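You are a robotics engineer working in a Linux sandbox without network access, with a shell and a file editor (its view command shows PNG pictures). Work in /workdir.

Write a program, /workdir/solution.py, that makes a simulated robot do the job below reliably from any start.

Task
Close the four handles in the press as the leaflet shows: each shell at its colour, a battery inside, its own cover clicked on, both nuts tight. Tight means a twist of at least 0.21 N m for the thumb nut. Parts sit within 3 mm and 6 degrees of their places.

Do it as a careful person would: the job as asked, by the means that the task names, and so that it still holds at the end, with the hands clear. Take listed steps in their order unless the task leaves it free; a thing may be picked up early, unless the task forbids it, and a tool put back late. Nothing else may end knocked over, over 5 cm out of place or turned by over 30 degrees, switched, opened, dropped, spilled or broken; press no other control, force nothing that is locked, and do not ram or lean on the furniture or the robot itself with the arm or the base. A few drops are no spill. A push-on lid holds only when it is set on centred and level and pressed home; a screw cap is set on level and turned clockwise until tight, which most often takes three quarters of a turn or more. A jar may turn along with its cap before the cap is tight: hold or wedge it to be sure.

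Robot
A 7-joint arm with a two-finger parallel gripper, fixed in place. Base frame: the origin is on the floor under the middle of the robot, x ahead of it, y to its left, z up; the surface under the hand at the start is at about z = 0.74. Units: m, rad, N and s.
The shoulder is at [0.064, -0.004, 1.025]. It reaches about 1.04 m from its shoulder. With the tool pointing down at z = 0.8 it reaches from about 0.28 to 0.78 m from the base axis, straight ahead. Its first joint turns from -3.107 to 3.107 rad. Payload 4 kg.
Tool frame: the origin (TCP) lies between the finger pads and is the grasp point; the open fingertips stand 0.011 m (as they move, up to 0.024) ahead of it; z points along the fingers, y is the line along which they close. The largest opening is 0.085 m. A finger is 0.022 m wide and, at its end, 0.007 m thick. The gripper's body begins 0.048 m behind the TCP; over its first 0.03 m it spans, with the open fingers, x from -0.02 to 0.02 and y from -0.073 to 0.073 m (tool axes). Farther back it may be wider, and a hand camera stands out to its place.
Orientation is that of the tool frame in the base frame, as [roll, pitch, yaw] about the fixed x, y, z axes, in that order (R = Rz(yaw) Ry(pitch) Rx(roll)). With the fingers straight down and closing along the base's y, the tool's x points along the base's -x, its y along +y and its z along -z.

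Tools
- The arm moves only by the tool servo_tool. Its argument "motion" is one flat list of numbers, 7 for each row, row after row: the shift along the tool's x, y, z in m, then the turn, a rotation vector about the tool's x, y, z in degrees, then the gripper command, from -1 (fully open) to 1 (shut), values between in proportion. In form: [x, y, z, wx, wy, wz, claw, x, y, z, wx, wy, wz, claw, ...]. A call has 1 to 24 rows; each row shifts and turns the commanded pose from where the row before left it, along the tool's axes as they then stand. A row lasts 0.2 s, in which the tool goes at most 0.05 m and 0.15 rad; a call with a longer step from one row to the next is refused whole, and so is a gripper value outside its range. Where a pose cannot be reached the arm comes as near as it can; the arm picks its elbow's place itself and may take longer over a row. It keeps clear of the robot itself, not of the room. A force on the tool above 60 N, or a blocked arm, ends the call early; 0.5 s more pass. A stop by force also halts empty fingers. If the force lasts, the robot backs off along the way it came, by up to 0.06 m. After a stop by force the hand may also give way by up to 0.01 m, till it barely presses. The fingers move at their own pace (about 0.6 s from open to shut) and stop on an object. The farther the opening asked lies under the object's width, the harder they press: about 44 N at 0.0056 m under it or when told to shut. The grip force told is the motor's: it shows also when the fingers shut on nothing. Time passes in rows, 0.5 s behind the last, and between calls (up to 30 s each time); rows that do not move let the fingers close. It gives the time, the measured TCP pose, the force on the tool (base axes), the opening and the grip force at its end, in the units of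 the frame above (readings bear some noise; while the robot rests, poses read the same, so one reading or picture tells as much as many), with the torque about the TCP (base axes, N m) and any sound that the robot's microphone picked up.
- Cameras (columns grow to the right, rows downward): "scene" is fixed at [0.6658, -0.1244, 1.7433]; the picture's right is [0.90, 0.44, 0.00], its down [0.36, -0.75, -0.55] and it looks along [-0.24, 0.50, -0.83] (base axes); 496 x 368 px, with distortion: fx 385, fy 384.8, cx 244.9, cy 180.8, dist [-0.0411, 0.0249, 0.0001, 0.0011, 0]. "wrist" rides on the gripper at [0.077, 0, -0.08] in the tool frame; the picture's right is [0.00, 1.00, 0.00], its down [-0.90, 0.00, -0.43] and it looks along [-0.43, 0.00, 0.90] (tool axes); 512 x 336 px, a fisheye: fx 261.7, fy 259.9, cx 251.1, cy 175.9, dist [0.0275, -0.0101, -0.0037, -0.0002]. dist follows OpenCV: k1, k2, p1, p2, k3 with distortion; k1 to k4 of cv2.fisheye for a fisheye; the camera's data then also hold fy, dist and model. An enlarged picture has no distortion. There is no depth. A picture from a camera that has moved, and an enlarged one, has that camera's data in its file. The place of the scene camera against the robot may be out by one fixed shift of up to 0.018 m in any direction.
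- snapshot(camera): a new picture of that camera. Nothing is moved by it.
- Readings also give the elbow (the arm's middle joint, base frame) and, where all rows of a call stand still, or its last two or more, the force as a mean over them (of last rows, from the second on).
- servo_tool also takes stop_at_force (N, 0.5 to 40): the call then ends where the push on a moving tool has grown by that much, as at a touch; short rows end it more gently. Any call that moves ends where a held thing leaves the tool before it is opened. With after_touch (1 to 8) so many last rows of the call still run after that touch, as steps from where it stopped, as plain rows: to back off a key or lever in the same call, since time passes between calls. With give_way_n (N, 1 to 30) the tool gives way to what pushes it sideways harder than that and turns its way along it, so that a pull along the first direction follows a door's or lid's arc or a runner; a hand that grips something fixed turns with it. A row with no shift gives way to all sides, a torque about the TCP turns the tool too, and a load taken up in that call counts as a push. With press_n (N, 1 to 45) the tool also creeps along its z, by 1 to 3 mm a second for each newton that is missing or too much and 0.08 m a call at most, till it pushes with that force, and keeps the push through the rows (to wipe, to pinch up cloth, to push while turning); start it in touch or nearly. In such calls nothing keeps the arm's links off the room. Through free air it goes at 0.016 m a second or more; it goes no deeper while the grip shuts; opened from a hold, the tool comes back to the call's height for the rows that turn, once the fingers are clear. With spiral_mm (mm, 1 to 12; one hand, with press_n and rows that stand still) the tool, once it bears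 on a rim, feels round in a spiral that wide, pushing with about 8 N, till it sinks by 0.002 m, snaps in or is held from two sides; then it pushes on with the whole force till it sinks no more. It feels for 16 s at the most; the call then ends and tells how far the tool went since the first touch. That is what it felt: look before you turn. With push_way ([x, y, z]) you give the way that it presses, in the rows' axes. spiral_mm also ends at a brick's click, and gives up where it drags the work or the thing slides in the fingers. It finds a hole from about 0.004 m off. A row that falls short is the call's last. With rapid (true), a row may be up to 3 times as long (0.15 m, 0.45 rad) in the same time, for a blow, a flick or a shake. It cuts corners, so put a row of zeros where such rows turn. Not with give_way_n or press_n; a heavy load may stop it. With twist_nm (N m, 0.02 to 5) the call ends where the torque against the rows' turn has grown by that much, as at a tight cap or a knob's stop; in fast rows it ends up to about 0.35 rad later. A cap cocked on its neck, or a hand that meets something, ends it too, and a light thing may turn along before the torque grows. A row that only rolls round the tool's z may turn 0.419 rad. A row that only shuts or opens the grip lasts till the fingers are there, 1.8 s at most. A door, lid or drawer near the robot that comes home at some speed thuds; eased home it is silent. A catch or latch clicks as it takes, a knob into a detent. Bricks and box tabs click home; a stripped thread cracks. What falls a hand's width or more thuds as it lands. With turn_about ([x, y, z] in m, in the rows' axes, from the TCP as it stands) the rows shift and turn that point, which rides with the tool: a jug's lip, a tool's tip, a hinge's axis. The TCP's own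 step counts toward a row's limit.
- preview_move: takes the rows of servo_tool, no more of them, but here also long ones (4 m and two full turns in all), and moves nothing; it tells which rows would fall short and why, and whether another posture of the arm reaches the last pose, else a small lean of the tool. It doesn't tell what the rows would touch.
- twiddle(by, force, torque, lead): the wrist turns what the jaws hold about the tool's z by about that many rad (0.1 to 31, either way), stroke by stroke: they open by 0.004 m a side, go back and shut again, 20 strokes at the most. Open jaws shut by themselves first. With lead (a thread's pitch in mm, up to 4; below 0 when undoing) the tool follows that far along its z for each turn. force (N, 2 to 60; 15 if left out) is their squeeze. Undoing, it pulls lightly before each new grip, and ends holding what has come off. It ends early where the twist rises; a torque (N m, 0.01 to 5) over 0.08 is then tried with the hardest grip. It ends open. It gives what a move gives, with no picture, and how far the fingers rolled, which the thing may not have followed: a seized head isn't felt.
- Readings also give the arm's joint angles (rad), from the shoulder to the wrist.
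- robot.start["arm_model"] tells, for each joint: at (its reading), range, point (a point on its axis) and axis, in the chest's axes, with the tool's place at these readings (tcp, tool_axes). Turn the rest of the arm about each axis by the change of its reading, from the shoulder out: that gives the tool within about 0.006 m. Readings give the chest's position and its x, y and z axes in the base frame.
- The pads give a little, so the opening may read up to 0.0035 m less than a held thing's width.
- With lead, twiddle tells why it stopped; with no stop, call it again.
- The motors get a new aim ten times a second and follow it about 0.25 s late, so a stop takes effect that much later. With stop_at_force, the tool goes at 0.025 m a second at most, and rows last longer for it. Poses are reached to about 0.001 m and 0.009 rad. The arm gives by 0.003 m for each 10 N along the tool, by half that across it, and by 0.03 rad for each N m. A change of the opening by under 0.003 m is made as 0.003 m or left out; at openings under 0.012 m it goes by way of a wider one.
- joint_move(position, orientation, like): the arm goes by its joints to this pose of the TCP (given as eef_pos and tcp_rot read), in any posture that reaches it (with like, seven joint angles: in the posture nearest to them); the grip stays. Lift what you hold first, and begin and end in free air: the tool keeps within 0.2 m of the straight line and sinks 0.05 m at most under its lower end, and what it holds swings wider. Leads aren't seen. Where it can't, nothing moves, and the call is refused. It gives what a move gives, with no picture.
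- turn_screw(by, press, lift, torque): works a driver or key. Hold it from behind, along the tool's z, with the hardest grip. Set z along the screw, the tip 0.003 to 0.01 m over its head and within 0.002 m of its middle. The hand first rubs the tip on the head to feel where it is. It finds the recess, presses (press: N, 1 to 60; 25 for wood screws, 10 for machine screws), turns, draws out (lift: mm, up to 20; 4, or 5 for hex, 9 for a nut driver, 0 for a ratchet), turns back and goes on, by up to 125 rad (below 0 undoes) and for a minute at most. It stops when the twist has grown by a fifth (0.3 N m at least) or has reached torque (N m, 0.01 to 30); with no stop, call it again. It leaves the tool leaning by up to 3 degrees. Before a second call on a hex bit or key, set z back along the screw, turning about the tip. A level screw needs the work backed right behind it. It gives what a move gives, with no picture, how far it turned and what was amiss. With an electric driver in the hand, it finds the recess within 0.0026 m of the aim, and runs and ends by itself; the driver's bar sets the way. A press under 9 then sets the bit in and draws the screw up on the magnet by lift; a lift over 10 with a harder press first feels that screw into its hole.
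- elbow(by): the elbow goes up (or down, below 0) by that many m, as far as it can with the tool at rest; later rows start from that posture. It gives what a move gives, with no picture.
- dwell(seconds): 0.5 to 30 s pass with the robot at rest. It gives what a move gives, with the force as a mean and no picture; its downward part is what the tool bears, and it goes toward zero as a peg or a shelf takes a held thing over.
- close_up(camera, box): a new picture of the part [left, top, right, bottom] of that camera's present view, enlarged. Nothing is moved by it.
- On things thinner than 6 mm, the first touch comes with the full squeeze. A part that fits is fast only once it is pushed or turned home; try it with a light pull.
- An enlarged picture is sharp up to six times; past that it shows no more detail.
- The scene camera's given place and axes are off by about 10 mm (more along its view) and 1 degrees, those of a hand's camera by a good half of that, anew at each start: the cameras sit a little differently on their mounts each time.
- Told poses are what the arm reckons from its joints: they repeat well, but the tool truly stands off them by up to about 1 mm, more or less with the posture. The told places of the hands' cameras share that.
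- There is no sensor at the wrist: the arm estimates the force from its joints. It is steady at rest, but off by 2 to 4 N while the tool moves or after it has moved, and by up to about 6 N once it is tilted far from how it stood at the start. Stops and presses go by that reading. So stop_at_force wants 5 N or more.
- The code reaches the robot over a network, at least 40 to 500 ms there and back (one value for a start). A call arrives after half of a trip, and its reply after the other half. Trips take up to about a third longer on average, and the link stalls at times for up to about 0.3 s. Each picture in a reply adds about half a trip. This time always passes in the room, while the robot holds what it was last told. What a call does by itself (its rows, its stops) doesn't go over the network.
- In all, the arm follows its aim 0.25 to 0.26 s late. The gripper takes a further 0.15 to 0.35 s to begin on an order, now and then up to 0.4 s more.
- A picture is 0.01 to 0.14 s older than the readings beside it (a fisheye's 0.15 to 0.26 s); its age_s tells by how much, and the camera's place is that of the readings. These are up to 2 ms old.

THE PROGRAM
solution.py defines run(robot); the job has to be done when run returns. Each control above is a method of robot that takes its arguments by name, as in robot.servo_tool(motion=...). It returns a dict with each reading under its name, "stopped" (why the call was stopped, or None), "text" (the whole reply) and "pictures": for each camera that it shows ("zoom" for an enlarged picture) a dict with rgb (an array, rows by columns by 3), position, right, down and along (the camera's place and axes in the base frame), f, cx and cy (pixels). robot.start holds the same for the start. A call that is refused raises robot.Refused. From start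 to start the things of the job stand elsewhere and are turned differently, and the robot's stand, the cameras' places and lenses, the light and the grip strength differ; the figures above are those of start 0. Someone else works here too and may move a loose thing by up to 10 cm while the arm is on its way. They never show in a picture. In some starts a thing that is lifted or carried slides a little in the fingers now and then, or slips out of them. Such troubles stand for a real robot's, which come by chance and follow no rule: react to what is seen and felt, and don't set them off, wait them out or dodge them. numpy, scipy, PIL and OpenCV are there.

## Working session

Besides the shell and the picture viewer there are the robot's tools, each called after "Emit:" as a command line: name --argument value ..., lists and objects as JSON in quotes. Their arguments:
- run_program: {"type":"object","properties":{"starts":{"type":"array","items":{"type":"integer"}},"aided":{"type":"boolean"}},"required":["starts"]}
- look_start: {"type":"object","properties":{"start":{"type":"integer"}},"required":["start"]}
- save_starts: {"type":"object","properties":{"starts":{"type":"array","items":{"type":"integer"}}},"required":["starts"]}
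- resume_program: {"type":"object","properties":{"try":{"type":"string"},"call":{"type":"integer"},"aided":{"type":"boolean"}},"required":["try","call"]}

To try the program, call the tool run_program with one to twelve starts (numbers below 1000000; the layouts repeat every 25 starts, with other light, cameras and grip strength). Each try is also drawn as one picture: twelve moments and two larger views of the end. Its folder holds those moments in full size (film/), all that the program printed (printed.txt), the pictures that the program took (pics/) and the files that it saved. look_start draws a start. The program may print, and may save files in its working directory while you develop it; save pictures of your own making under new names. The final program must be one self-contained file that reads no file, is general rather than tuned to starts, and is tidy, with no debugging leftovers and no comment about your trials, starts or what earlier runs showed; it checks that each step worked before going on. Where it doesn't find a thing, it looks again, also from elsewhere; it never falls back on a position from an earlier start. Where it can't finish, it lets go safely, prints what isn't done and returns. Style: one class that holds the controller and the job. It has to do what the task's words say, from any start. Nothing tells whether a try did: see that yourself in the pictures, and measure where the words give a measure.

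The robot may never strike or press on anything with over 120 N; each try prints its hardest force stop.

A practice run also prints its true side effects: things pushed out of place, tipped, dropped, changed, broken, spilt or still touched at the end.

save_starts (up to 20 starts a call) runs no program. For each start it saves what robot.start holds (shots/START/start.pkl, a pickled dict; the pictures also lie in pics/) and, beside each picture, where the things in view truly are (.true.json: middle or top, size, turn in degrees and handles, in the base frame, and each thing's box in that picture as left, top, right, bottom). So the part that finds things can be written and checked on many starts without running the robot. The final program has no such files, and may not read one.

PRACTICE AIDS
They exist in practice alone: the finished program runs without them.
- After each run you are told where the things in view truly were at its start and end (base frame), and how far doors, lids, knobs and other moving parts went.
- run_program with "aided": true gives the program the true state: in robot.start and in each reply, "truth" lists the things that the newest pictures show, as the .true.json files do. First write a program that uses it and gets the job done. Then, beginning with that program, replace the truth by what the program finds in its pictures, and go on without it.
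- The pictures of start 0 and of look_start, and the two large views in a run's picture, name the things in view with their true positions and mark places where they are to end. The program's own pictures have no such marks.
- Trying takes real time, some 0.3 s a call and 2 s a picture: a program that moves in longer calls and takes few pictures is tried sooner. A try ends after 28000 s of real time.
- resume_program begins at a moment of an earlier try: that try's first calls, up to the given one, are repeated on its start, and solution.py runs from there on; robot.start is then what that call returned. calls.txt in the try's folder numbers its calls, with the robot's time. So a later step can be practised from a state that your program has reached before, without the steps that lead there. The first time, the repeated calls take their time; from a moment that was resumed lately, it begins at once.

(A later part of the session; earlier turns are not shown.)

Emit:
run_program --starts '[125,126,127,128,129,130,131,132,133,134,135,136]'

```text
start 125: the program ran to its end; ended at 1212 s after 400 calls; force stops 0; side effects: none; picture: runs/030_start125/film.png
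truly, at the start (base frame, m): pink handle shell middle [0.37, 0.768, 0.754], turned 104.0 degrees; battery pack middle [0.279, 0.455, 0.752], turned 18.0 degrees; green handle shell middle [0.215, 0.639, 0.754], turned 34.0 degrees; battery pack middle [0.332, 0.409, 0.752], turned 53.0 degrees; yellow handle shell middle [0.226, 0.834, 0.754], turned 105.0 degrees; battery pack middle [0.402, 0.368, 0.752], turned -133.0 degrees; blue handle shell middle [0.126, 0.551, 0.754], turned -88.0 degrees; battery pack middle [0.465, 0.281, 0.752], turned 61.0 degrees; clamp bar middle [0.276, 0.317, 0.748], turned -46.0 degrees; pink handle cover middle [0.58, 0.158, 0.756], turned 45.0 degrees; green handle cover middle [0.683, 0.26, 0.756], turned 45.0 degrees; yellow handle cover middle [0.527, 0.212, 0.756], turned 45.0 degrees; blue handle cover middle [0.629, 0.314, 0.756], turned 45.0 degrees; thumb nut middle [0.115, 0.748, 0.748], turned -132.0 degrees; thumb nut middle [0.88, 0.256, 0.748], turned 2.0 degrees
truly, at the end (base frame, m): pink handle shell middle [0.38, 0.558, 0.767], turned 45.0 degrees; green handle shell middle [0.43, 0.508, 0.767], turned 45.0 degrees; yellow handle shell middle [0.48, 0.459, 0.767], turned 45.0 degrees; blue handle shell middle [0.528, 0.409, 0.767], turned 45.0 degrees; clamp bar middle [0.446, 0.473, 0.796], turned -45.0 degrees; pink handle cover middle [0.379, 0.557, 0.784], turned 45.0 degrees; green handle cover middle [0.429, 0.507, 0.784], turned 45.0 degrees; yellow handle cover middle [0.479, 0.458, 0.784], turned 45.0 degrees; blue handle cover middle [0.527, 0.408, 0.784], turned 45.0 degrees; thumb nut middle [0.334, 0.586, 0.813], turned -157.0 degrees; thumb nut middle [0.558, 0.363, 0.813], turned 14.0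 degrees; cover rest middle [0.606, 0.237, 0.746], turned -45.0 degrees; leaflet middle [0.668, 0.625, 0.873], turned -38.0 degrees
Done: four handles are closed and clamped, and both nuts are tight.

start 126: the program ran to its end; ended at 993 s after 322 calls; force stops 0; side effects: none; picture: runs/030_start126/film.png
truly, at the start (base frame, m): pink handle shell middle [0.252, 0.599, 0.754], turned 29.0 degrees; battery pack middle [0.248, 0.421, 0.752], turned -26.0 degrees; green handle shell middle [0.165, 0.488, 0.754], turned -77.0 degrees; battery pack middle [0.324, 0.382, 0.752], turned 53.0 degrees; yellow handle shell middle [0.253, 0.735, 0.754], turned 62.0 degrees; battery pack middle [0.383, 0.324, 0.752], turned 47.0 degrees; blue handle shell middle [0.077, 0.662, 0.754], turned 166.0 degrees; battery pack middle [0.455, 0.217, 0.752], turned -59.0 degrees; clamp bar middle [0.19, 0.344, 0.748], turned -43.0 degrees; pink handle cover middle [0.597, 0.126, 0.756], turned 43.0 degrees; green handle cover middle [0.702, 0.224, 0.756], turned 43.0 degrees; yellow handle cover middle [0.545, 0.182, 0.756], turned 43.0 degrees; blue handle cover middle [0.65, 0.28, 0.756], turned 43.0 degrees; thumb nut middle [0.141, 0.763, 0.748], turned -151.0 degrees; thumb nut middle [0.609, 0.008, 0.748], turned 14.0 degrees; cover rest middle [0.625, 0.204, 0.746], turned -47.0 degrees
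truly, at the end (base frame, m): pink handle shell middle [0.38, 0.487, 0.767], turned 45.0 degrees; green handle shell middle [0.43, 0.437, 0.767], turned 45.0 degrees; yellow handle shell middle [0.479, 0.387, 0.767], turned 45.0 degrees; blue handle shell middle [0.528, 0.338, 0.767], turned 45.0 degrees; clamp bar middle [0.447, 0.403, 0.796], turned -45.0 degrees; pink handle cover middle [0.38, 0.486, 0.784], turned 45.0 degrees; green handle cover middle [0.429, 0.436, 0.784], turned 45.0 degrees; yellow handle cover middle [0.479, 0.387, 0.784], turned 45.0 degrees; blue handle cover middle [0.528, 0.337, 0.784], turned 45.0 degrees; thumb nut middle [0.334, 0.515, 0.813], turned -173.0 degrees; thumb nut middle [0.558, 0.292, 0.813], turned 32.0 degrees; cover rest middle [0.625, 0.204, 0.746], turned -47.0 degrees; leaflet middle [0.564, 0.629, 0.873], turned -50.0 degrees
Done: four handles are closed and clamped, and both nuts are tight.

start 127: the program ran to its end; ended at 1043 s after 333 calls; force stops 0; side effects: none; picture: runs/030_start127/film.png
truly, at the start (base frame, m): pink handle shell middle [0.659, 0.218, 0.754], turned 84.0 degrees; battery pack middle [0.449, -0.097, 0.752], turned 90.0 degrees; green handle shell middle [0.458, 0.271, 0.754], turned -96.0 degrees; battery pack middle [0.447, 0.095, 0.752], turned 54.0 degrees; yellow handle shell middle [0.578, 0.391, 0.754], turned 109.0 degrees; battery pack middle [0.43, 0.016, 0.752], turned -75.0 degrees; blue handle shell middle [0.371, 0.409, 0.754], turned -171.0 degrees; battery pack middle [0.383, -0.401, 0.752], turned 147.0 degrees; clamp bar middle [0.357, 0.012, 0.748], turned 97.0 degrees; pink handle cover middle [0.467, -0.306, 0.756], turned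 2.0 degrees; green handle cover middle [0.611, -0.302, 0.756], turned 2.0 degrees; yellow handle cover middle [0.465, -0.23, 0.756], turned 2.0 degrees; blue handle cover middle [0.608, -0.226, 0.756], turned 2.0 degrees; thumb nut middle [0.499, 0.445, 0.748], turned 176.0 degrees; thumb nut middle [0.532, -0.425, 0.748], turned 78.0 degrees; cover rest middle [0.539, -0.266, 0.746], turned -88.0 degrees
truly, at the end (base frame, m): pink handle shell middle [0.563, 0.125, 0.767], turned 0.0 degrees; green handle shell middle [0.563, 0.055, 0.767], turned 0.0 degrees; yellow handle shell middle [0.564, -0.015, 0.767], turned 0.0 degrees; blue handle shell middle [0.564, -0.085, 0.767], turned 0.0 degrees; clamp bar middle [0.551, 0.021, 0.796], turned -90.0 degrees; pink handle cover middle [0.562, 0.125, 0.784], turned 0.0 degrees; green handle cover middle [0.562, 0.055, 0.784], turned 0.0 degrees; yellow handle cover middle [0.563, -0.015, 0.784], turned 0.0 degrees; blue handle cover middle [0.562, -0.085, 0.784], turned 0.0 degrees; thumb nut middle [0.551, 0.178, 0.813], turned 133.0 degrees; thumb nut middle [0.551, -0.138, 0.813], turned 84.0 degrees; cover rest middle [0.539, -0.266, 0.746], turned -88.0 degrees; leaflet middle [0.814, 0.088, 0.873], turned -86.0 degrees
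Done: four handles are closed and clamped, and both nuts are tight.

start 128: the program ran to its end; ended at 1084 s after 341 calls; force stops 0; side effects: none; picture: runs/030_start128/film.png
truly, at the start (base frame, m): pink handle shell middle [0.375, 0.588, 0.754], turned -96.0 degrees; battery pack middle [0.184, 0.43, 0.752], turned -134.0 degrees; green handle shell middle [0.281, 0.484, 0.754], turned 12.0 degrees; battery pack middle [0.504, 0.286, 0.752], turned -41.0 degrees; yellow handle shell middle [0.257, 0.657, 0.754], turned 8.0 degrees; battery pack middle [0.376, 0.321, 0.752], turned -60.0 degrees; blue handle shell middle [0.126, 0.555, 0.754], turned -137.0 degrees; battery pack middle [0.545, 0.082, 0.752], turned 145.0 degrees; clamp bar middle [0.371, 0.241, 0.748], turned -42.0 degrees; pink handle cover middle [0.674, 0.121, 0.756], turned 41.0 degrees; green handle cover middle [0.782, 0.216, 0.756], turned 41.0 degrees; yellow handle cover middle [0.623, 0.178, 0.756], turned 41.0 degrees; blue handle cover middle [0.732, 0.273, 0.756], turned 41.0 degrees; thumb nut middle [0.195, 0.79, 0.748], turned 48.0 degrees; thumb nut middle [0.863, 0.132, 0.748], turned 16.0 degrees
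truly, at the end (base frame, m): pink handle shell middle [0.451, 0.487, 0.767], turned 45.0 degrees; green handle shell middle [0.501, 0.438, 0.767], turned 45.0 degrees; yellow handle shell middle [0.55, 0.389, 0.767], turned 45.0 degrees; blue handle shell middle [0.6, 0.338, 0.767], turned 45.0 degrees; clamp bar middle [0.516, 0.404, 0.796], turned -45.0 degrees; pink handle cover middle [0.45, 0.487, 0.784], turned 45.0 degrees; green handle cover middle [0.5, 0.437, 0.784], turned 45.0 degrees; yellow handle cover middle [0.549, 0.388, 0.784], turned 45.0 degrees; blue handle cover middle [0.599, 0.337, 0.784], turned 45.0 degrees; thumb nut middle [0.405, 0.516, 0.813], turned 45.0 degrees; thumb nut middle [0.629, 0.292, 0.813], turned -3.0 degrees; cover rest middle [0.704, 0.198, 0.746], turned -49.0 degrees; leaflet middle [0.726, 0.566, 0.873], turned -38.0 degrees
Done: four handles are closed and clamped, and both nuts are tight.

start 129: the program ran to its end; ended at 1207 s after 374 calls; force stops 0; side effects: none; picture: runs/030_start129/film.png
truly, at the start (base frame, m): pink handle shell middle [0.321, 0.664, 0.754], turned 29.0 degrees; battery pack middle [0.071, 0.457, 0.752], turned -75.0 degrees; green handle shell middle [0.159, 0.564, 0.754], turned 45.0 degrees; battery pack middle [0.5, 0.521, 0.752], turned -89.0 degrees; yellow handle shell middle [0.198, 0.725, 0.754], turned -91.0 degrees; battery pack middle [0.443, 0.156, 0.752], turned 69.0 degrees; blue handle shell middle [0.031, 0.686, 0.754], turned -146.0 degrees; battery pack middle [0.562, 0.014, 0.752], turned 136.0 degrees; clamp bar middle [0.277, 0.327, 0.748], turned -36.0 degrees; pink handle cover middle [0.587, 0.177, 0.756], turned 46.0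 degrees; green handle cover middle [0.687, 0.281, 0.756], turned 46.0 degrees; yellow handle cover middle [0.533, 0.23, 0.756], turned 46.0 degrees; blue handle cover middle [0.633, 0.333, 0.756], turned 46.0 degrees; thumb nut middle [0.091, 0.758, 0.748], turned -131.0 degrees; thumb nut middle [0.68, 0.037, 0.748], turned 44.0 degrees
truly, at the end (base frame, m): pink handle shell middle [0.344, 0.521, 0.767], turned 45.0 degrees; green handle shell middle [0.395, 0.473, 0.767], turned 45.0 degrees; yellow handle shell middle [0.443, 0.423, 0.767], turned 45.0 degrees; blue handle shell middle [0.494, 0.373, 0.767], turned 45.0 degrees; clamp bar middle [0.41, 0.44, 0.796], turned -45.0 degrees; pink handle cover middle [0.344, 0.52, 0.784], turned 45.0 degrees; green handle cover middle [0.394, 0.473, 0.784], turned 45.0 degrees; yellow handle cover middle [0.442, 0.422, 0.784], turned 45.0 degrees; blue handle cover middle [0.493, 0.372, 0.784], turned 45.0 degrees; thumb nut middle [0.299, 0.551, 0.813], turned -169.0 degrees; thumb nut middle [0.522, 0.328, 0.813], turned 65.0 degrees; cover rest middle [0.611, 0.256, 0.746], turned -44.0 degrees; leaflet middle [0.615, 0.632, 0.873], turned -45.0 degrees
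Done: four handles are closed and clamped, and both nuts are tight.

start 130: the program ran to its end; ended at 1016 s after 323 calls; force stops 0; side effects: none; picture: runs/030_start130/film.png
truly, at the start (base frame, m): pink handle shell middle [0.332, 0.556, 0.754], turned -17.0 degrees; battery pack middle [0.289, 0.377, 0.752], turned 47.0 degrees; green handle shell middle [0.243, 0.43, 0.754], turned 30.0 degrees; battery pack middle [0.352, 0.327, 0.752], turned 44.0 degrees; yellow handle shell middle [0.184, 0.598, 0.754], turned -57.0 degrees; battery pack middle [0.417, 0.246, 0.752], turned 17.0 degrees; blue handle shell middle [0.149, 0.48, 0.754], turned 54.0 degrees; battery pack middle [0.513, 0.179, 0.752], turned 29.0 degrees; clamp bar middle [0.307, 0.237, 0.748], turned -46.0 degrees; pink handle cover middle [0.594, 0.023, 0.756], turned 43.0 degrees; green handle cover middle [0.699, 0.122, 0.756], turned 43.0 degrees; yellow handle cover middle [0.542, 0.078, 0.756], turned 43.0 degrees; blue handle cover middle [0.646, 0.177, 0.756], turned 43.0 degrees; thumb nut middle [0.062, 0.549, 0.748], turned 76.0 degrees; thumb nut middle [0.768, 0.041, 0.748], turned -101.0 degrees; cover rest middle [0.621, 0.101, 0.746], turned -47.0 degrees
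truly, at the end (base frame, m): pink handle shell middle [0.416, 0.451, 0.767], turned 45.0 degrees; green handle shell middle [0.466, 0.402, 0.767], turned 45.0 degrees; yellow handle shell middle [0.516, 0.353, 0.767], turned 45.0 degrees; blue handle shell middle [0.565, 0.303, 0.767], turned 45.0 degrees; clamp bar middle [0.481, 0.369, 0.796], turned 135.0 degrees; pink handle cover middle [0.415, 0.45, 0.784], turned 45.0 degrees; green handle cover middle [0.465, 0.401, 0.784], turned 45.0 degrees; yellow handle cover middle [0.515, 0.352, 0.784], turned 45.0 degrees; blue handle cover middle [0.564, 0.302, 0.784], turned 45.0 degrees; thumb nut middle [0.37, 0.48, 0.813], turned 33.0 degrees; thumb nut middle [0.593, 0.257, 0.813], turned -93.0 degrees; cover rest middle [0.621, 0.101, 0.746], turned -47.0 degrees; leaflet middle [0.669, 0.575, 0.873], turned -56.0 degrees
Done: four handles are closed and clamped, and both nuts are tight.

start 131: the program ran to its end; ended at 986 s after 329 calls; force stops 0; side effects: none; picture: runs/030_start131/film.png
truly, at the start (base frame, m): pink handle shell middle [0.303, 0.492, 0.754], turned 34.0 degrees; battery pack middle [0.064, 0.606, 0.752], turned 161.0 degrees; green handle shell middle [0.251, 0.349, 0.754], turned 174.0 degrees; battery pack middle [0.332, 0.265, 0.752], turned 58.0 degrees; yellow handle shell middle [0.226, 0.629, 0.754], turned 17.0 degrees; battery pack middle [0.414, 0.212, 0.752], turned -69.0 degrees; blue handle shell middle [0.08, 0.476, 0.754], turned 60.0 degrees; battery pack middle [0.477, 0.13, 0.752], turned -36.0 degrees; clamp bar middle [0.349, 0.132, 0.748], turned -44.0 degrees; pink handle cover middle [0.603, 0.011, 0.756], turned 49.0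 degrees; green handle cover middle [0.697, 0.12, 0.756], turned 49.0 degrees; yellow handle cover middle [0.546, 0.06, 0.756], turned 49.0 degrees; blue handle cover middle [0.639, 0.169, 0.756], turned 49.0 degrees; thumb nut middle [0.315, 0.686, 0.748], turned -178.0 degrees; thumb nut middle [0.805, 0.03, 0.748], turned -57.0 degrees
truly, at the end (base frame, m): pink handle shell middle [0.38, 0.416, 0.767], turned 45.0 degrees; green handle shell middle [0.43, 0.367, 0.767], turned 45.0 degrees; yellow handle shell middle [0.48, 0.317, 0.767], turned 45.0 degrees; blue handle shell middle [0.529, 0.268, 0.767], turned 45.0 degrees; clamp bar middle [0.446, 0.334, 0.796], turned -45.0 degrees; pink handle cover middle [0.38, 0.415, 0.784], turned 45.0 degrees; green handle cover middle [0.429, 0.366, 0.784], turned 46.0 degrees; yellow handle cover middle [0.479, 0.316, 0.784], turned 45.0 degrees; blue handle cover middle [0.528, 0.267, 0.784], turned 45.0 degrees; thumb nut middle [0.334, 0.445, 0.813], turned -177.0 degrees; thumb nut middle [0.558, 0.222, 0.813], turned -31.0 degrees; cover rest middle [0.622, 0.091, 0.746], turned -41.0 degrees; leaflet middle [0.586, 0.536, 0.873], turned -34.0 degrees
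Done: four handles are closed and clamped, and both nuts are tight.

start 132: the program ran to its end; ended at 1004 s after 335 calls; force stops 0; side effects: none; picture: runs/030_start132/film.png
truly, at the start (base frame, m): pink handle shell middle [0.224, 0.624, 0.754], turned -142.0 degrees; battery pack middle [0.158, 0.438, 0.752], turned 46.0 degrees; green handle shell middle [0.117, 0.535, 0.754], turned -18.0 degrees; battery pack middle [0.257, 0.358, 0.752], turned -12.0 degrees; yellow handle shell middle [0.134, 0.776, 0.754], turned -155.0 degrees; battery pack middle [0.356, 0.266, 0.752], turned -118.0 degrees; blue handle shell middle [0.007, 0.579, 0.754], turned 58.0 degrees; battery pack middle [0.356, 0.096, 0.752], turned 48.0 degrees; clamp bar middle [0.184, 0.313, 0.748], turned -40.0 degrees; pink handle cover middle [0.497, 0.114, 0.756], turned 49.0 degrees; green handle cover middle [0.591, 0.223, 0.756], turned 49.0 degrees; yellow handle cover middle [0.439, 0.164, 0.756], turned 49.0 degrees; blue handle cover middle [0.534, 0.273, 0.756], turned 49.0 degrees; thumb nut middle [0.071, 0.678, 0.748], turned 55.0 degrees; thumb nut middle [0.605, 0.076, 0.748], turned 12.0 degrees; cover rest middle [0.516, 0.195, 0.746], turned -41.0 degrees
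truly, at the end (base frame, m): pink handle shell middle [0.274, 0.522, 0.767], turned 45.0 degrees; green handle shell middle [0.324, 0.473, 0.767], turned 45.0 degrees; yellow handle shell middle [0.374, 0.423, 0.767], turned 45.0 degrees; blue handle shell middle [0.423, 0.374, 0.767], turned 45.0 degrees; clamp bar middle [0.339, 0.439, 0.796], turned -45.0 degrees; pink handle cover middle [0.273, 0.521, 0.784], turned 45.0 degrees; green handle cover middle [0.324, 0.472, 0.784], turned 45.0 degrees; yellow handle cover middle [0.373, 0.422, 0.784], turned 45.0 degrees; blue handle cover middle [0.423, 0.373, 0.784], turned 45.0 degrees; thumb nut middle [0.228, 0.551, 0.813], turned 17.0 degrees; thumb nut middle [0.452, 0.328, 0.813], turned 27.0 degrees; cover rest middle [0.516, 0.195, 0.746], turned -41.0 degrees; leaflet middle [0.512, 0.589, 0.873], turned -45.0 degrees
Done: four handles are closed and clamped, and both nuts are tight.

start 133: the program ran to its end; ended at 1210 s after 363 calls; force stops 0; side effects: none; picture: runs/030_start133/film.png
truly, at the start (base frame, m): pink handle shell middle [0.261, 0.629, 0.754], turned 135.0 degrees; battery pack middle [0.296, 0.408, 0.752], turned 56.0 degrees; green handle shell middle [0.231, 0.501, 0.754], turned 110.0 degrees; battery pack middle [0.357, 0.348, 0.752], turned -146.0 degrees; yellow handle shell middle [0.239, 0.758, 0.754], turned 145.0 degrees; battery pack middle [0.414, 0.281, 0.752], turned 101.0 degrees; blue handle shell middle [0.101, 0.529, 0.754], turned 46.0 degrees; battery pack middle [0.677, 0.055, 0.752], turned 100.0 degrees; clamp bar middle [0.28, 0.274, 0.748], turned -50.0 degrees; pink handle cover middle [0.54, 0.097, 0.756], turned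 38.0 degrees; green handle cover middle [0.654, 0.185, 0.756], turned 38.0 degrees; yellow handle cover middle [0.494, 0.157, 0.756], turned 38.0 degrees; blue handle cover middle [0.608, 0.245, 0.756], turned 38.0 degrees; thumb nut middle [0.098, 0.647, 0.748], turned 177.0 degrees; thumb nut middle [0.822, 0.154, 0.748], turned 60.0 degrees; cover rest middle [0.575, 0.172, 0.746], turned -52.0 degrees
truly, at the end (base frame, m): pink handle shell middle [0.38, 0.487, 0.767], turned 45.0 degrees; green handle shell middle [0.431, 0.437, 0.767], turned 45.0 degrees; yellow handle shell middle [0.479, 0.388, 0.767], turned 45.0 degrees; blue handle shell middle [0.529, 0.338, 0.767], turned 45.0 degrees; clamp bar middle [0.447, 0.403, 0.796], turned -45.0 degrees; pink handle cover middle [0.38, 0.486, 0.784], turned 45.0 degrees; green handle cover middle [0.43, 0.437, 0.784], turned 45.0 degrees; yellow handle cover middle [0.479, 0.387, 0.784], turned 45.0 degrees; blue handle cover middle [0.528, 0.337, 0.784], turned 45.0 degrees; thumb nut middle [0.334, 0.516, 0.813], turned 122.0 degrees; thumb nut middle [0.558, 0.292, 0.813], turned 49.0 degrees; cover rest middle [0.575, 0.172, 0.746], turned -52.0 degrees; leaflet middle [0.602, 0.624, 0.873], turned -36.0 degrees
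Done: four handles are closed and clamped, and both nuts are tight.

start 134: the program ran to its end; ended at 1196 s after 402 calls; force stops 0; side effects: none; picture: runs/030_start134/film.png
truly, at the start (base frame, m): pink handle shell middle [0.222, 0.622, 0.754], turned -135.0 degrees; battery pack middle [0.211, 0.467, 0.752], turned 46.0 degrees; green handle shell middle [0.118, 0.563, 0.754], turned 107.0 degrees; battery pack middle [0.265, 0.397, 0.752], turned 38.0 degrees; yellow handle shell middle [0.262, 0.822, 0.754], turned -155.0 degrees; battery pack middle [0.492, 0.533, 0.752], turned 131.0 degrees; blue handle shell middle [0.074, 0.697, 0.754], turned 28.0 degrees; battery pack middle [0.338, 0.329, 0.752], turned -41.0 degrees; clamp bar middle [0.267, 0.291, 0.748], turned -44.0 degrees; pink handle cover middle [0.524, 0.207, 0.756], turned 43.0 degrees; green handle cover middle [0.629, 0.306, 0.756], turned 43.0 degrees; yellow handle cover middle [0.472, 0.263, 0.756], turned 43.0 degrees; blue handle cover middle [0.577, 0.361, 0.756], turned 43.0 degrees; thumb nut middle [0.16, 0.86, 0.748], turned 15.0 degrees; thumb nut middle [0.721, 0.225, 0.748], turned -147.0 degrees; cover rest middle [0.551, 0.285, 0.746], turned -47.0 degrees
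truly, at the end (base frame, m): pink handle shell middle [0.31, 0.557, 0.767], turned 45.0 degrees; green handle shell middle [0.359, 0.508, 0.767], turned 45.0 degrees; yellow handle shell middle [0.409, 0.459, 0.767], turned 45.0 degrees; blue handle shell middle [0.458, 0.409, 0.767], turned 45.0 degrees; clamp bar middle [0.376, 0.474, 0.796], turned -45.0 degrees; pink handle cover middle [0.309, 0.556, 0.784], turned 45.0 degrees; green handle cover middle [0.359, 0.507, 0.784], turned 45.0 degrees; yellow handle cover middle [0.408, 0.458, 0.784], turned 45.0 degrees; blue handle cover middle [0.457, 0.409, 0.784], turned 45.0 degrees; thumb nut middle [0.264, 0.586, 0.813], turned -7.0 degrees; thumb nut middle [0.487, 0.363, 0.813], turned -141.0 degrees; cover rest middle [0.551, 0.285, 0.746], turned -47.0 degrees; leaflet middle [0.595, 0.661, 0.873], turned -53.0 degrees
Done: four handles are closed and clamped, and both nuts are tight.

start 135: the program ran to its end; ended at 1210 s after 345 calls; force stops 0; side effects: none; picture: runs/030_start135/film.png
truly, at the start (base frame, m): pink handle shell middle [0.374, 0.608, 0.754], turned 48.0 degrees; battery pack middle [0.208, 0.642, 0.752], turned 13.0 degrees; green handle shell middle [0.276, 0.486, 0.754], turned -95.0 degrees; battery pack middle [0.353, 0.388, 0.752], turned 15.0 degrees; yellow handle shell middle [0.415, 0.715, 0.754], turned -60.0 degrees; battery pack middle [0.434, 0.324, 0.752], turned -104.0 degrees; blue handle shell middle [0.117, 0.567, 0.754], turned 114.0 degrees; battery pack middle [0.522, 0.224, 0.752], turned -98.0 degrees; clamp bar middle [0.348, 0.265, 0.748], turned 130.0 degrees; pink handle cover middle [0.663, 0.086, 0.756], turned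 45.0 degrees; green handle cover middle [0.765, 0.188, 0.756], turned 45.0 degrees; yellow handle cover middle [0.609, 0.14, 0.756], turned 45.0 degrees; blue handle cover middle [0.711, 0.242, 0.756], turned 45.0 degrees; thumb nut middle [0.223, 0.771, 0.748], turned 148.0 degrees; thumb nut middle [0.681, -0.023, 0.748], turned -37.0 degrees
truly, at the end (base frame, m): pink handle shell middle [0.451, 0.487, 0.767], turned 45.0 degrees; green handle shell middle [0.501, 0.437, 0.767], turned 45.0 degrees; yellow handle shell middle [0.551, 0.388, 0.767], turned 45.0 degrees; blue handle shell middle [0.599, 0.339, 0.767], turned 45.0 degrees; clamp bar middle [0.517, 0.403, 0.796], turned -45.0 degrees; pink handle cover middle [0.45, 0.486, 0.784], turned 45.0 degrees; green handle cover middle [0.5, 0.436, 0.784], turned 45.0 degrees; yellow handle cover middle [0.55, 0.387, 0.784], turned 45.0 degrees; blue handle cover middle [0.598, 0.338, 0.784], turned 45.0 degrees; thumb nut middle [0.405, 0.516, 0.813], turned 150.0 degrees; thumb nut middle [0.629, 0.292, 0.813], turned -21.0 degrees; cover rest middle [0.688, 0.165, 0.746], turned -45.0 degrees; leaflet middle [0.698, 0.591, 0.873], turned -46.0 degrees
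Done: four handles are closed and clamped, and both nuts are tight.

start 136: the program ran to its end; ended at 1032 s after 349 calls; force stops 0; side effects: none; picture: runs/030_start136/film.png
truly, at the start (base frame, m): pink handle shell middle [0.325, 0.623, 0.754], turned -150.0 degrees; battery pack middle [0.279, 0.383, 0.752], turned 57.0 degrees; green handle shell middle [0.144, 0.491, 0.754], turned -103.0 degrees; battery pack middle [0.33, 0.33, 0.752], turned 54.0 degrees; yellow handle shell middle [0.218, 0.671, 0.754], turned 32.0 degrees; battery pack middle [0.366, 0.26, 0.752], turned 75.0 degrees; blue handle shell middle [0.032, 0.621, 0.754], turned 110.0 degrees; battery pack middle [0.486, 0.202, 0.752], turned 3.0 degrees; clamp bar middle [0.292, 0.244, 0.748], turned -45.0 degrees; pink handle cover middle [0.627, 0.088, 0.756], turned 44.0 degrees; green handle cover middle [0.731, 0.187, 0.756], turned 44.0 degrees; yellow handle cover middle [0.575, 0.143, 0.756], turned 44.0 degrees; blue handle cover middle [0.679, 0.242, 0.756], turned 44.0 degrees; thumb nut middle [0.073, 0.696, 0.748], turned -52.0 degrees; thumb nut middle [0.713, 0.033, 0.748], turned 94.0 degrees
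truly, at the end (base frame, m): pink handle shell middle [0.381, 0.487, 0.767], turned 45.0 degrees; green handle shell middle [0.43, 0.437, 0.767], turned 45.0 degrees; yellow handle shell middle [0.48, 0.388, 0.767], turned 45.0 degrees; blue handle shell middle [0.53, 0.339, 0.767], turned 45.0 degrees; clamp bar middle [0.447, 0.404, 0.796], turned -45.0 degrees; pink handle cover middle [0.38, 0.487, 0.784], turned 45.0 degrees; green handle cover middle [0.429, 0.437, 0.784], turned 45.0 degrees; yellow handle cover middle [0.479, 0.387, 0.784], turned 45.0 degrees; blue handle cover middle [0.529, 0.338, 0.784], turned 45.0 degrees; thumb nut middle [0.334, 0.516, 0.813], turned -89.0 degrees; thumb nut middle [0.558, 0.292, 0.813], turned 101.0 degrees; cover rest middle [0.654, 0.166, 0.746], turned -46.0 degrees; leaflet middle [0.685, 0.535, 0.873], turned -34.0 degrees
Done: four handles are closed and clamped, and both nuts are tight.
```

```bash
cd /workdir && ls && wc -l src/*.py && cat my/build.sh && cat src/a_geometry.py src/b_models.py
```

```text
my
pics
runs
shots
solution.py
src
start0
  101 src/a_geometry.py
  126 src/b_models.py
  123 src/c_arm.py
  242 src/d_vision.py
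  132 src/e_finding.py
  187 src/e_strays.py
  150 src/f_grasps.py
  805 src/g_job.py
 1866 total
#!/bin/sh
cd /workdir; if [ "$1" = final ]; then cat src/*.py > solution.py; else cat src/*.py my/dev_log.py > solution.py; fi; python3 -B -c "import ast;ast.parse(open('solution.py').read())"; wc -l solution.py
"""Closes four handles in the press: shells, batteries, covers, clamp bar and thumb nuts.

Lengths are in mm and angles in degrees, except joint angles. A pose is a 4 x 4 matrix.
A thing's frame lies in the middle of its underside, with x along it (toward the fork).
The press's frame lies in the middle of the plate's top, with x away from the colour labels.
"""
from functools import cache
from itertools import product, takewhile
from types import SimpleNamespace as Item

import cv2
import numpy as np
from numpy.linalg import inv, norm
from scipy.optimize import least_squares, linear_sum_assignment
from scipy.signal import fftconvolve
from scipy.spatial import ConvexHull
from scipy.spatial.transform import Rotation


# ---------------------------------------------------------------- poses

def pose(x=0, y=0, z=0, rx=0, ry=0, rz=0):
    """A pose from a shift and a rotation vector; arrays give a stack of poses."""
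    v = np.stack(np.broadcast_arrays(x, y, z, rx, ry, rz), -1).astype(float)
    T = np.tile(np.eye(4), v.shape[:-1] + (1, 1))
    T[..., :3, :3] = Rotation.from_rotvec(v[..., 3:], degrees=True).as_matrix()
    T[..., :3, 3] = v[..., :3]
    return T


def vector(T):
    """The shift and the rotation vector of a pose."""
    return np.r_[T[:3, 3], Rotation.from_matrix(T[:3, :3]).as_rotvec(degrees=True)]


def moved(T, points):
    return np.asarray(points, float) @ np.swapaxes(T[..., :3, :3], -1, -2) + T[..., None, :3, 3]


def raised(T, height):
    return pose(z=height) @ T


def backed(T, distance):
    """A tool pose drawn back as nearly upward as can be without moving along the line in which the fingers close."""
    up = [0, 0, 1] - T[2, 1] * T[:3, 1]
    return pose(*distance * up / norm(up)) @ T


def turning(a, b):
    """The least turn that takes one direction to another."""
    axis = np.cross(a, b)
    return pose(0, 0, 0, *axis * np.degrees(np.arctan2(norm(axis), np.dot(a, b))) / max(norm(axis), 1e-9))


def wrap(angle):
    return (angle + 180) % 360 - 180


def heading(T):
    return np.degrees(np.arctan2(T[1, 0], T[0, 0]))


def slant(T):
    """The angle between a pose's z axis and the vertical."""
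    return np.degrees(np.arccos(min(abs(T[2, 2]), 1)))


def apart(A, B):
    """The level distance between two poses."""
    return norm(A[:2, 3] - B[:2, 3])


def rect(x0, x1, y0, y1, z):
    return np.array([[x0, y0, z], [x1, y0, z], [x1, y1, z], [x0, y1, z]], float)


def block(x0, x1, y0, y1, z0, z1):
    return np.vstack([rect(x0, x1, y0, y1, z0), rect(x0, x1, y0, y1, z1)])


def disc(x, y, z, radius):
    a = np.arange(20) * np.pi / 10
    return np.c_[x + radius * np.cos(a), y + radius * np.sin(a), np.full(len(a), z)]


def cylinder(x, y, z0, z1, radius):
    return np.vstack([disc(x, y, z0, radius), disc(x, y, z1, radius)])


def is_solid(points):
    return len(points) > 4 and np.ptp(points[:, 2]) > 0


def lattice(x0, x1, y0, y1, z0, z1, step):
    """Points on the faces of a block."""
    axes = [np.linspace(a, b, int(np.ceil(abs(b - a) / step)) + 1) for a, b in ((x0, x1), (y0, y1), (z0, z1))]
    P = np.stack(np.meshgrid(*axes), -1).reshape(-1, 3)
    return P[((P == [x0, y0, z0]) | (P == [x1, y1, z1])).any(1)]


# ---------------------------------------------------------------- the things of the job
# A shape is a list of convex parts, each with the contrast that its outline shows.

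BRIGHT, DARK, ANY, UNSEEN = 1, -1, 0, None
SIDES = (-1, 1)
TABLE_Z = 740
PLATE_HEIGHT = 13.6
NEST_Y = (-105, -35, 35, 105)
STUDS = ((-4, -158), (-4, 158))
STUD_HEIGHT = 60
PLATE = rect(-75, 75, -179, 179, 0)
SEARCH_PLACES = ((-150, 380), (-170, 130), (-170, -130), (-150, -380), (80, -400), (70, -140), (70, 140), (80, 400))
LEAFLET = np.array([[0, -210, 0], [0, 210, 0], [193, 210, 265], [193, -210, 265]], float)


def label(y):
    return rect(-72.1, -55, y - 24, y + 24, 0)


def press_shape():
    shape = [(PLATE, BRIGHT)]
    shape += [(disc(62.1 * a, 166.3 * b, 0, 2), DARK) for a, b in product(SIDES, SIDES)]
    guide = ((0, 0), (6, 0), (6, 36), (3, 36), (0, 31.2))
    for y in NEST_Y:
        shape.append((label(y), ANY))
        for x, s in product((-34, 30), SIDES):
            shape.append((np.array([[x + 6 * e, y + s * (22.6 + d), z] for e in SIDES for d, z in guide]), DARK))
        for x, s, half in ((-45.1, -1, 12), (61.05, 1, 20)):
            shape.append((np.array([[x + s * d, y + half * e, z] for e in SIDES for d, z in guide]), DARK))
        shape.append((np.vstack([block(38.45, 61, y - 10.5, y + 10.5, 0, 8), rect(41.5, 61, y - 7.5, y + 7.5, 12)]), DARK))
    for x, y in STUDS:
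        shape += [(cylinder(x, y, 0, 36, 9), UNSEEN), (cylinder(x, y, 36, STUD_HEIGHT, 4), UNSEEN)]
    return shape


def shell_shape():
    parts = [rect(-52.5, -51.4, -19, 19, 27), rect(27.3, 28.55, -10.5, 10.5, 7.5), disc(12.2, 15.45, 16.5, 2)]
    for s in SIDES:
        parts += [rect(-49, 37, 20.4 * s, 21.9 * s, 27), disc(-47.7, 16.7 * s, 26, 2), disc(45.8, 16.4 * s, 17.5, 2.25),
                  rect(50.05, 51.6, 13 * s, 17 * s, 16.4), rect(44.5, 50, 11.8 * s, 12.95 * s, 16.4)]
    return [(part, BRIGHT) for part in parts]


def cover_shape():
    flank = ((22, 0), (22, 1.5), (20.7, 4.7), (17.6, 6))
    parts = [[[x, s * y, z] for s in SIDES for y, z in flank for x in (-51 + z / 15, 20.2)]]
    for s in SIDES:
        parts.append([[x, s * y, z] for y, z in flank + ((12.95, 6), (12.95, 0)) for x in (15, 45.6)]
                     + [[51.6, s * y, z] for y in (12.95, 22) for z in (0, 1.9)])
    return [(np.array(part, float), ANY) for part in parts]


def battery_shape():
    return [(rect(-18, 18, -10, 10, 24), BRIGHT)]


def bar_shape():
    return [(rect(-174, 174, -11, 11, 17), BRIGHT)] + [(disc(158 * s, 0, 17, 5.1), DARK) for s in SIDES]


def nut_shape():
    return [(disc(0, 0, 17, 6.1), BRIGHT), (cylinder(0, 0, 3.5, 17, 16), DARK)]


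PRESS = press_shape()

# size: length, width, height. turn: the turn after which it looks the same. stands: the heights over the table
# at which it is looked for. score, share: how well its outline must match.
KINDS = {
    'shell': Item(shape=shell_shape(), size=(105, 44, 27), turn=360, count=4, stands=(0,), score=0.2, share=0.72),
    'battery': Item(shape=battery_shape(), size=(53, 38, 24), turn=180, count=4, stands=(0,), score=0.6, share=0.93),
    'cover': Item(shape=cover_shape(), size=(103, 44, 6), turn=360, count=4, stands=(13, 0), score=0.65, share=0.6),
    'bar': Item(shape=bar_shape(), size=(348, 22, 17), turn=180, count=1, stands=(0,), score=0.25, share=0.75),
    'nut': Item(shape=nut_shape(), size=(32, 32, 17), turn=0, count=2, stands=(0,), score=0.3, share=0.8),
}
CLOSE_SHAPES = {'bar': [(rect(-174, 174, -11, 11, 17), ANY)],
                'nut': [(disc(0, 0, 17, 6.1), BRIGHT), (disc(0, 0, 17, 4.35), DARK)]}
HUES = {'blue': 208, 'yellow': 50, 'green': 146, 'pink': 338}
SHELL_IN_NEST, BATTERY_IN_SHELL, COVER_ON_SHELL = pose(8.7), pose(-17.6, 0, 1.6), pose(-2.6, 0, 27.2)
BAR_ON_STUDS = pose(-4, 0, 34, rz=90)
NUT_ON_TIP, NUT_ON_BAR = 58.7, 50.4
NUT_TORQUE = 0.32


def close_shape(kind):
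    return CLOSE_SHAPES.get(kind, KINDS[kind].shape)


def body(kind, T=np.eye(4), margin=0):
    """The corners of a convex body that holds a thing."""
    length, width, height = KINDS[kind].size
    x, y = length / 2 + margin, width / 2 + margin
    return moved(T, cylinder(0, 0, 0, height, x) if kind == 'nut' else block(-x, x, -y, y, 0, height))


@cache
def skin(kind):
    """Points all over that body."""
    length, width, height = KINDS[kind].size
    if kind == 'nut':
        return np.vstack([body(kind), cylinder(0, 0, 0, height, 8)])
    return lattice(-length / 2, length / 2, -width / 2, width / 2, 0, height, 8)


def middle(kind):
    return pose(z=KINDS[kind].size[2] / 2)


def press_bodies(T):
    return [moved(T, points) for points, _ in PRESS if is_solid(points) or points is PLATE]


def leaflet_bodies(T):
    """The leaning leaflet as a flight of steps."""
    return [moved(T, rect(193 * k / 60, 230, -210, 210, 265 * (k + 1) / 60)) for k in range(60)]


def rest_bodies(covers):
    """The board and the rails of the cover rest, where most of the covers' poses agree that it stands."""
    votes = np.array([T @ pose(x, y, -13) for T, x, y in product(covers, (-71, 74), (-38, 38))])
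    agree = norm(votes[:, None, :2, 3] - votes[:, :2, 3], axis=2) < 8
    votes = votes[agree[agree.sum(1).argmax()]]
    T = pose(*votes[:, :3, 3].mean(0), rz=heading(votes[0]))
    return [moved(T, block(-131, 131, -71, 71, 0, 4))] + [moved(T, block(x - 4, x + 4, -70, 70, 4, 13)) for x in (-104, -41, 41, 104)]
```

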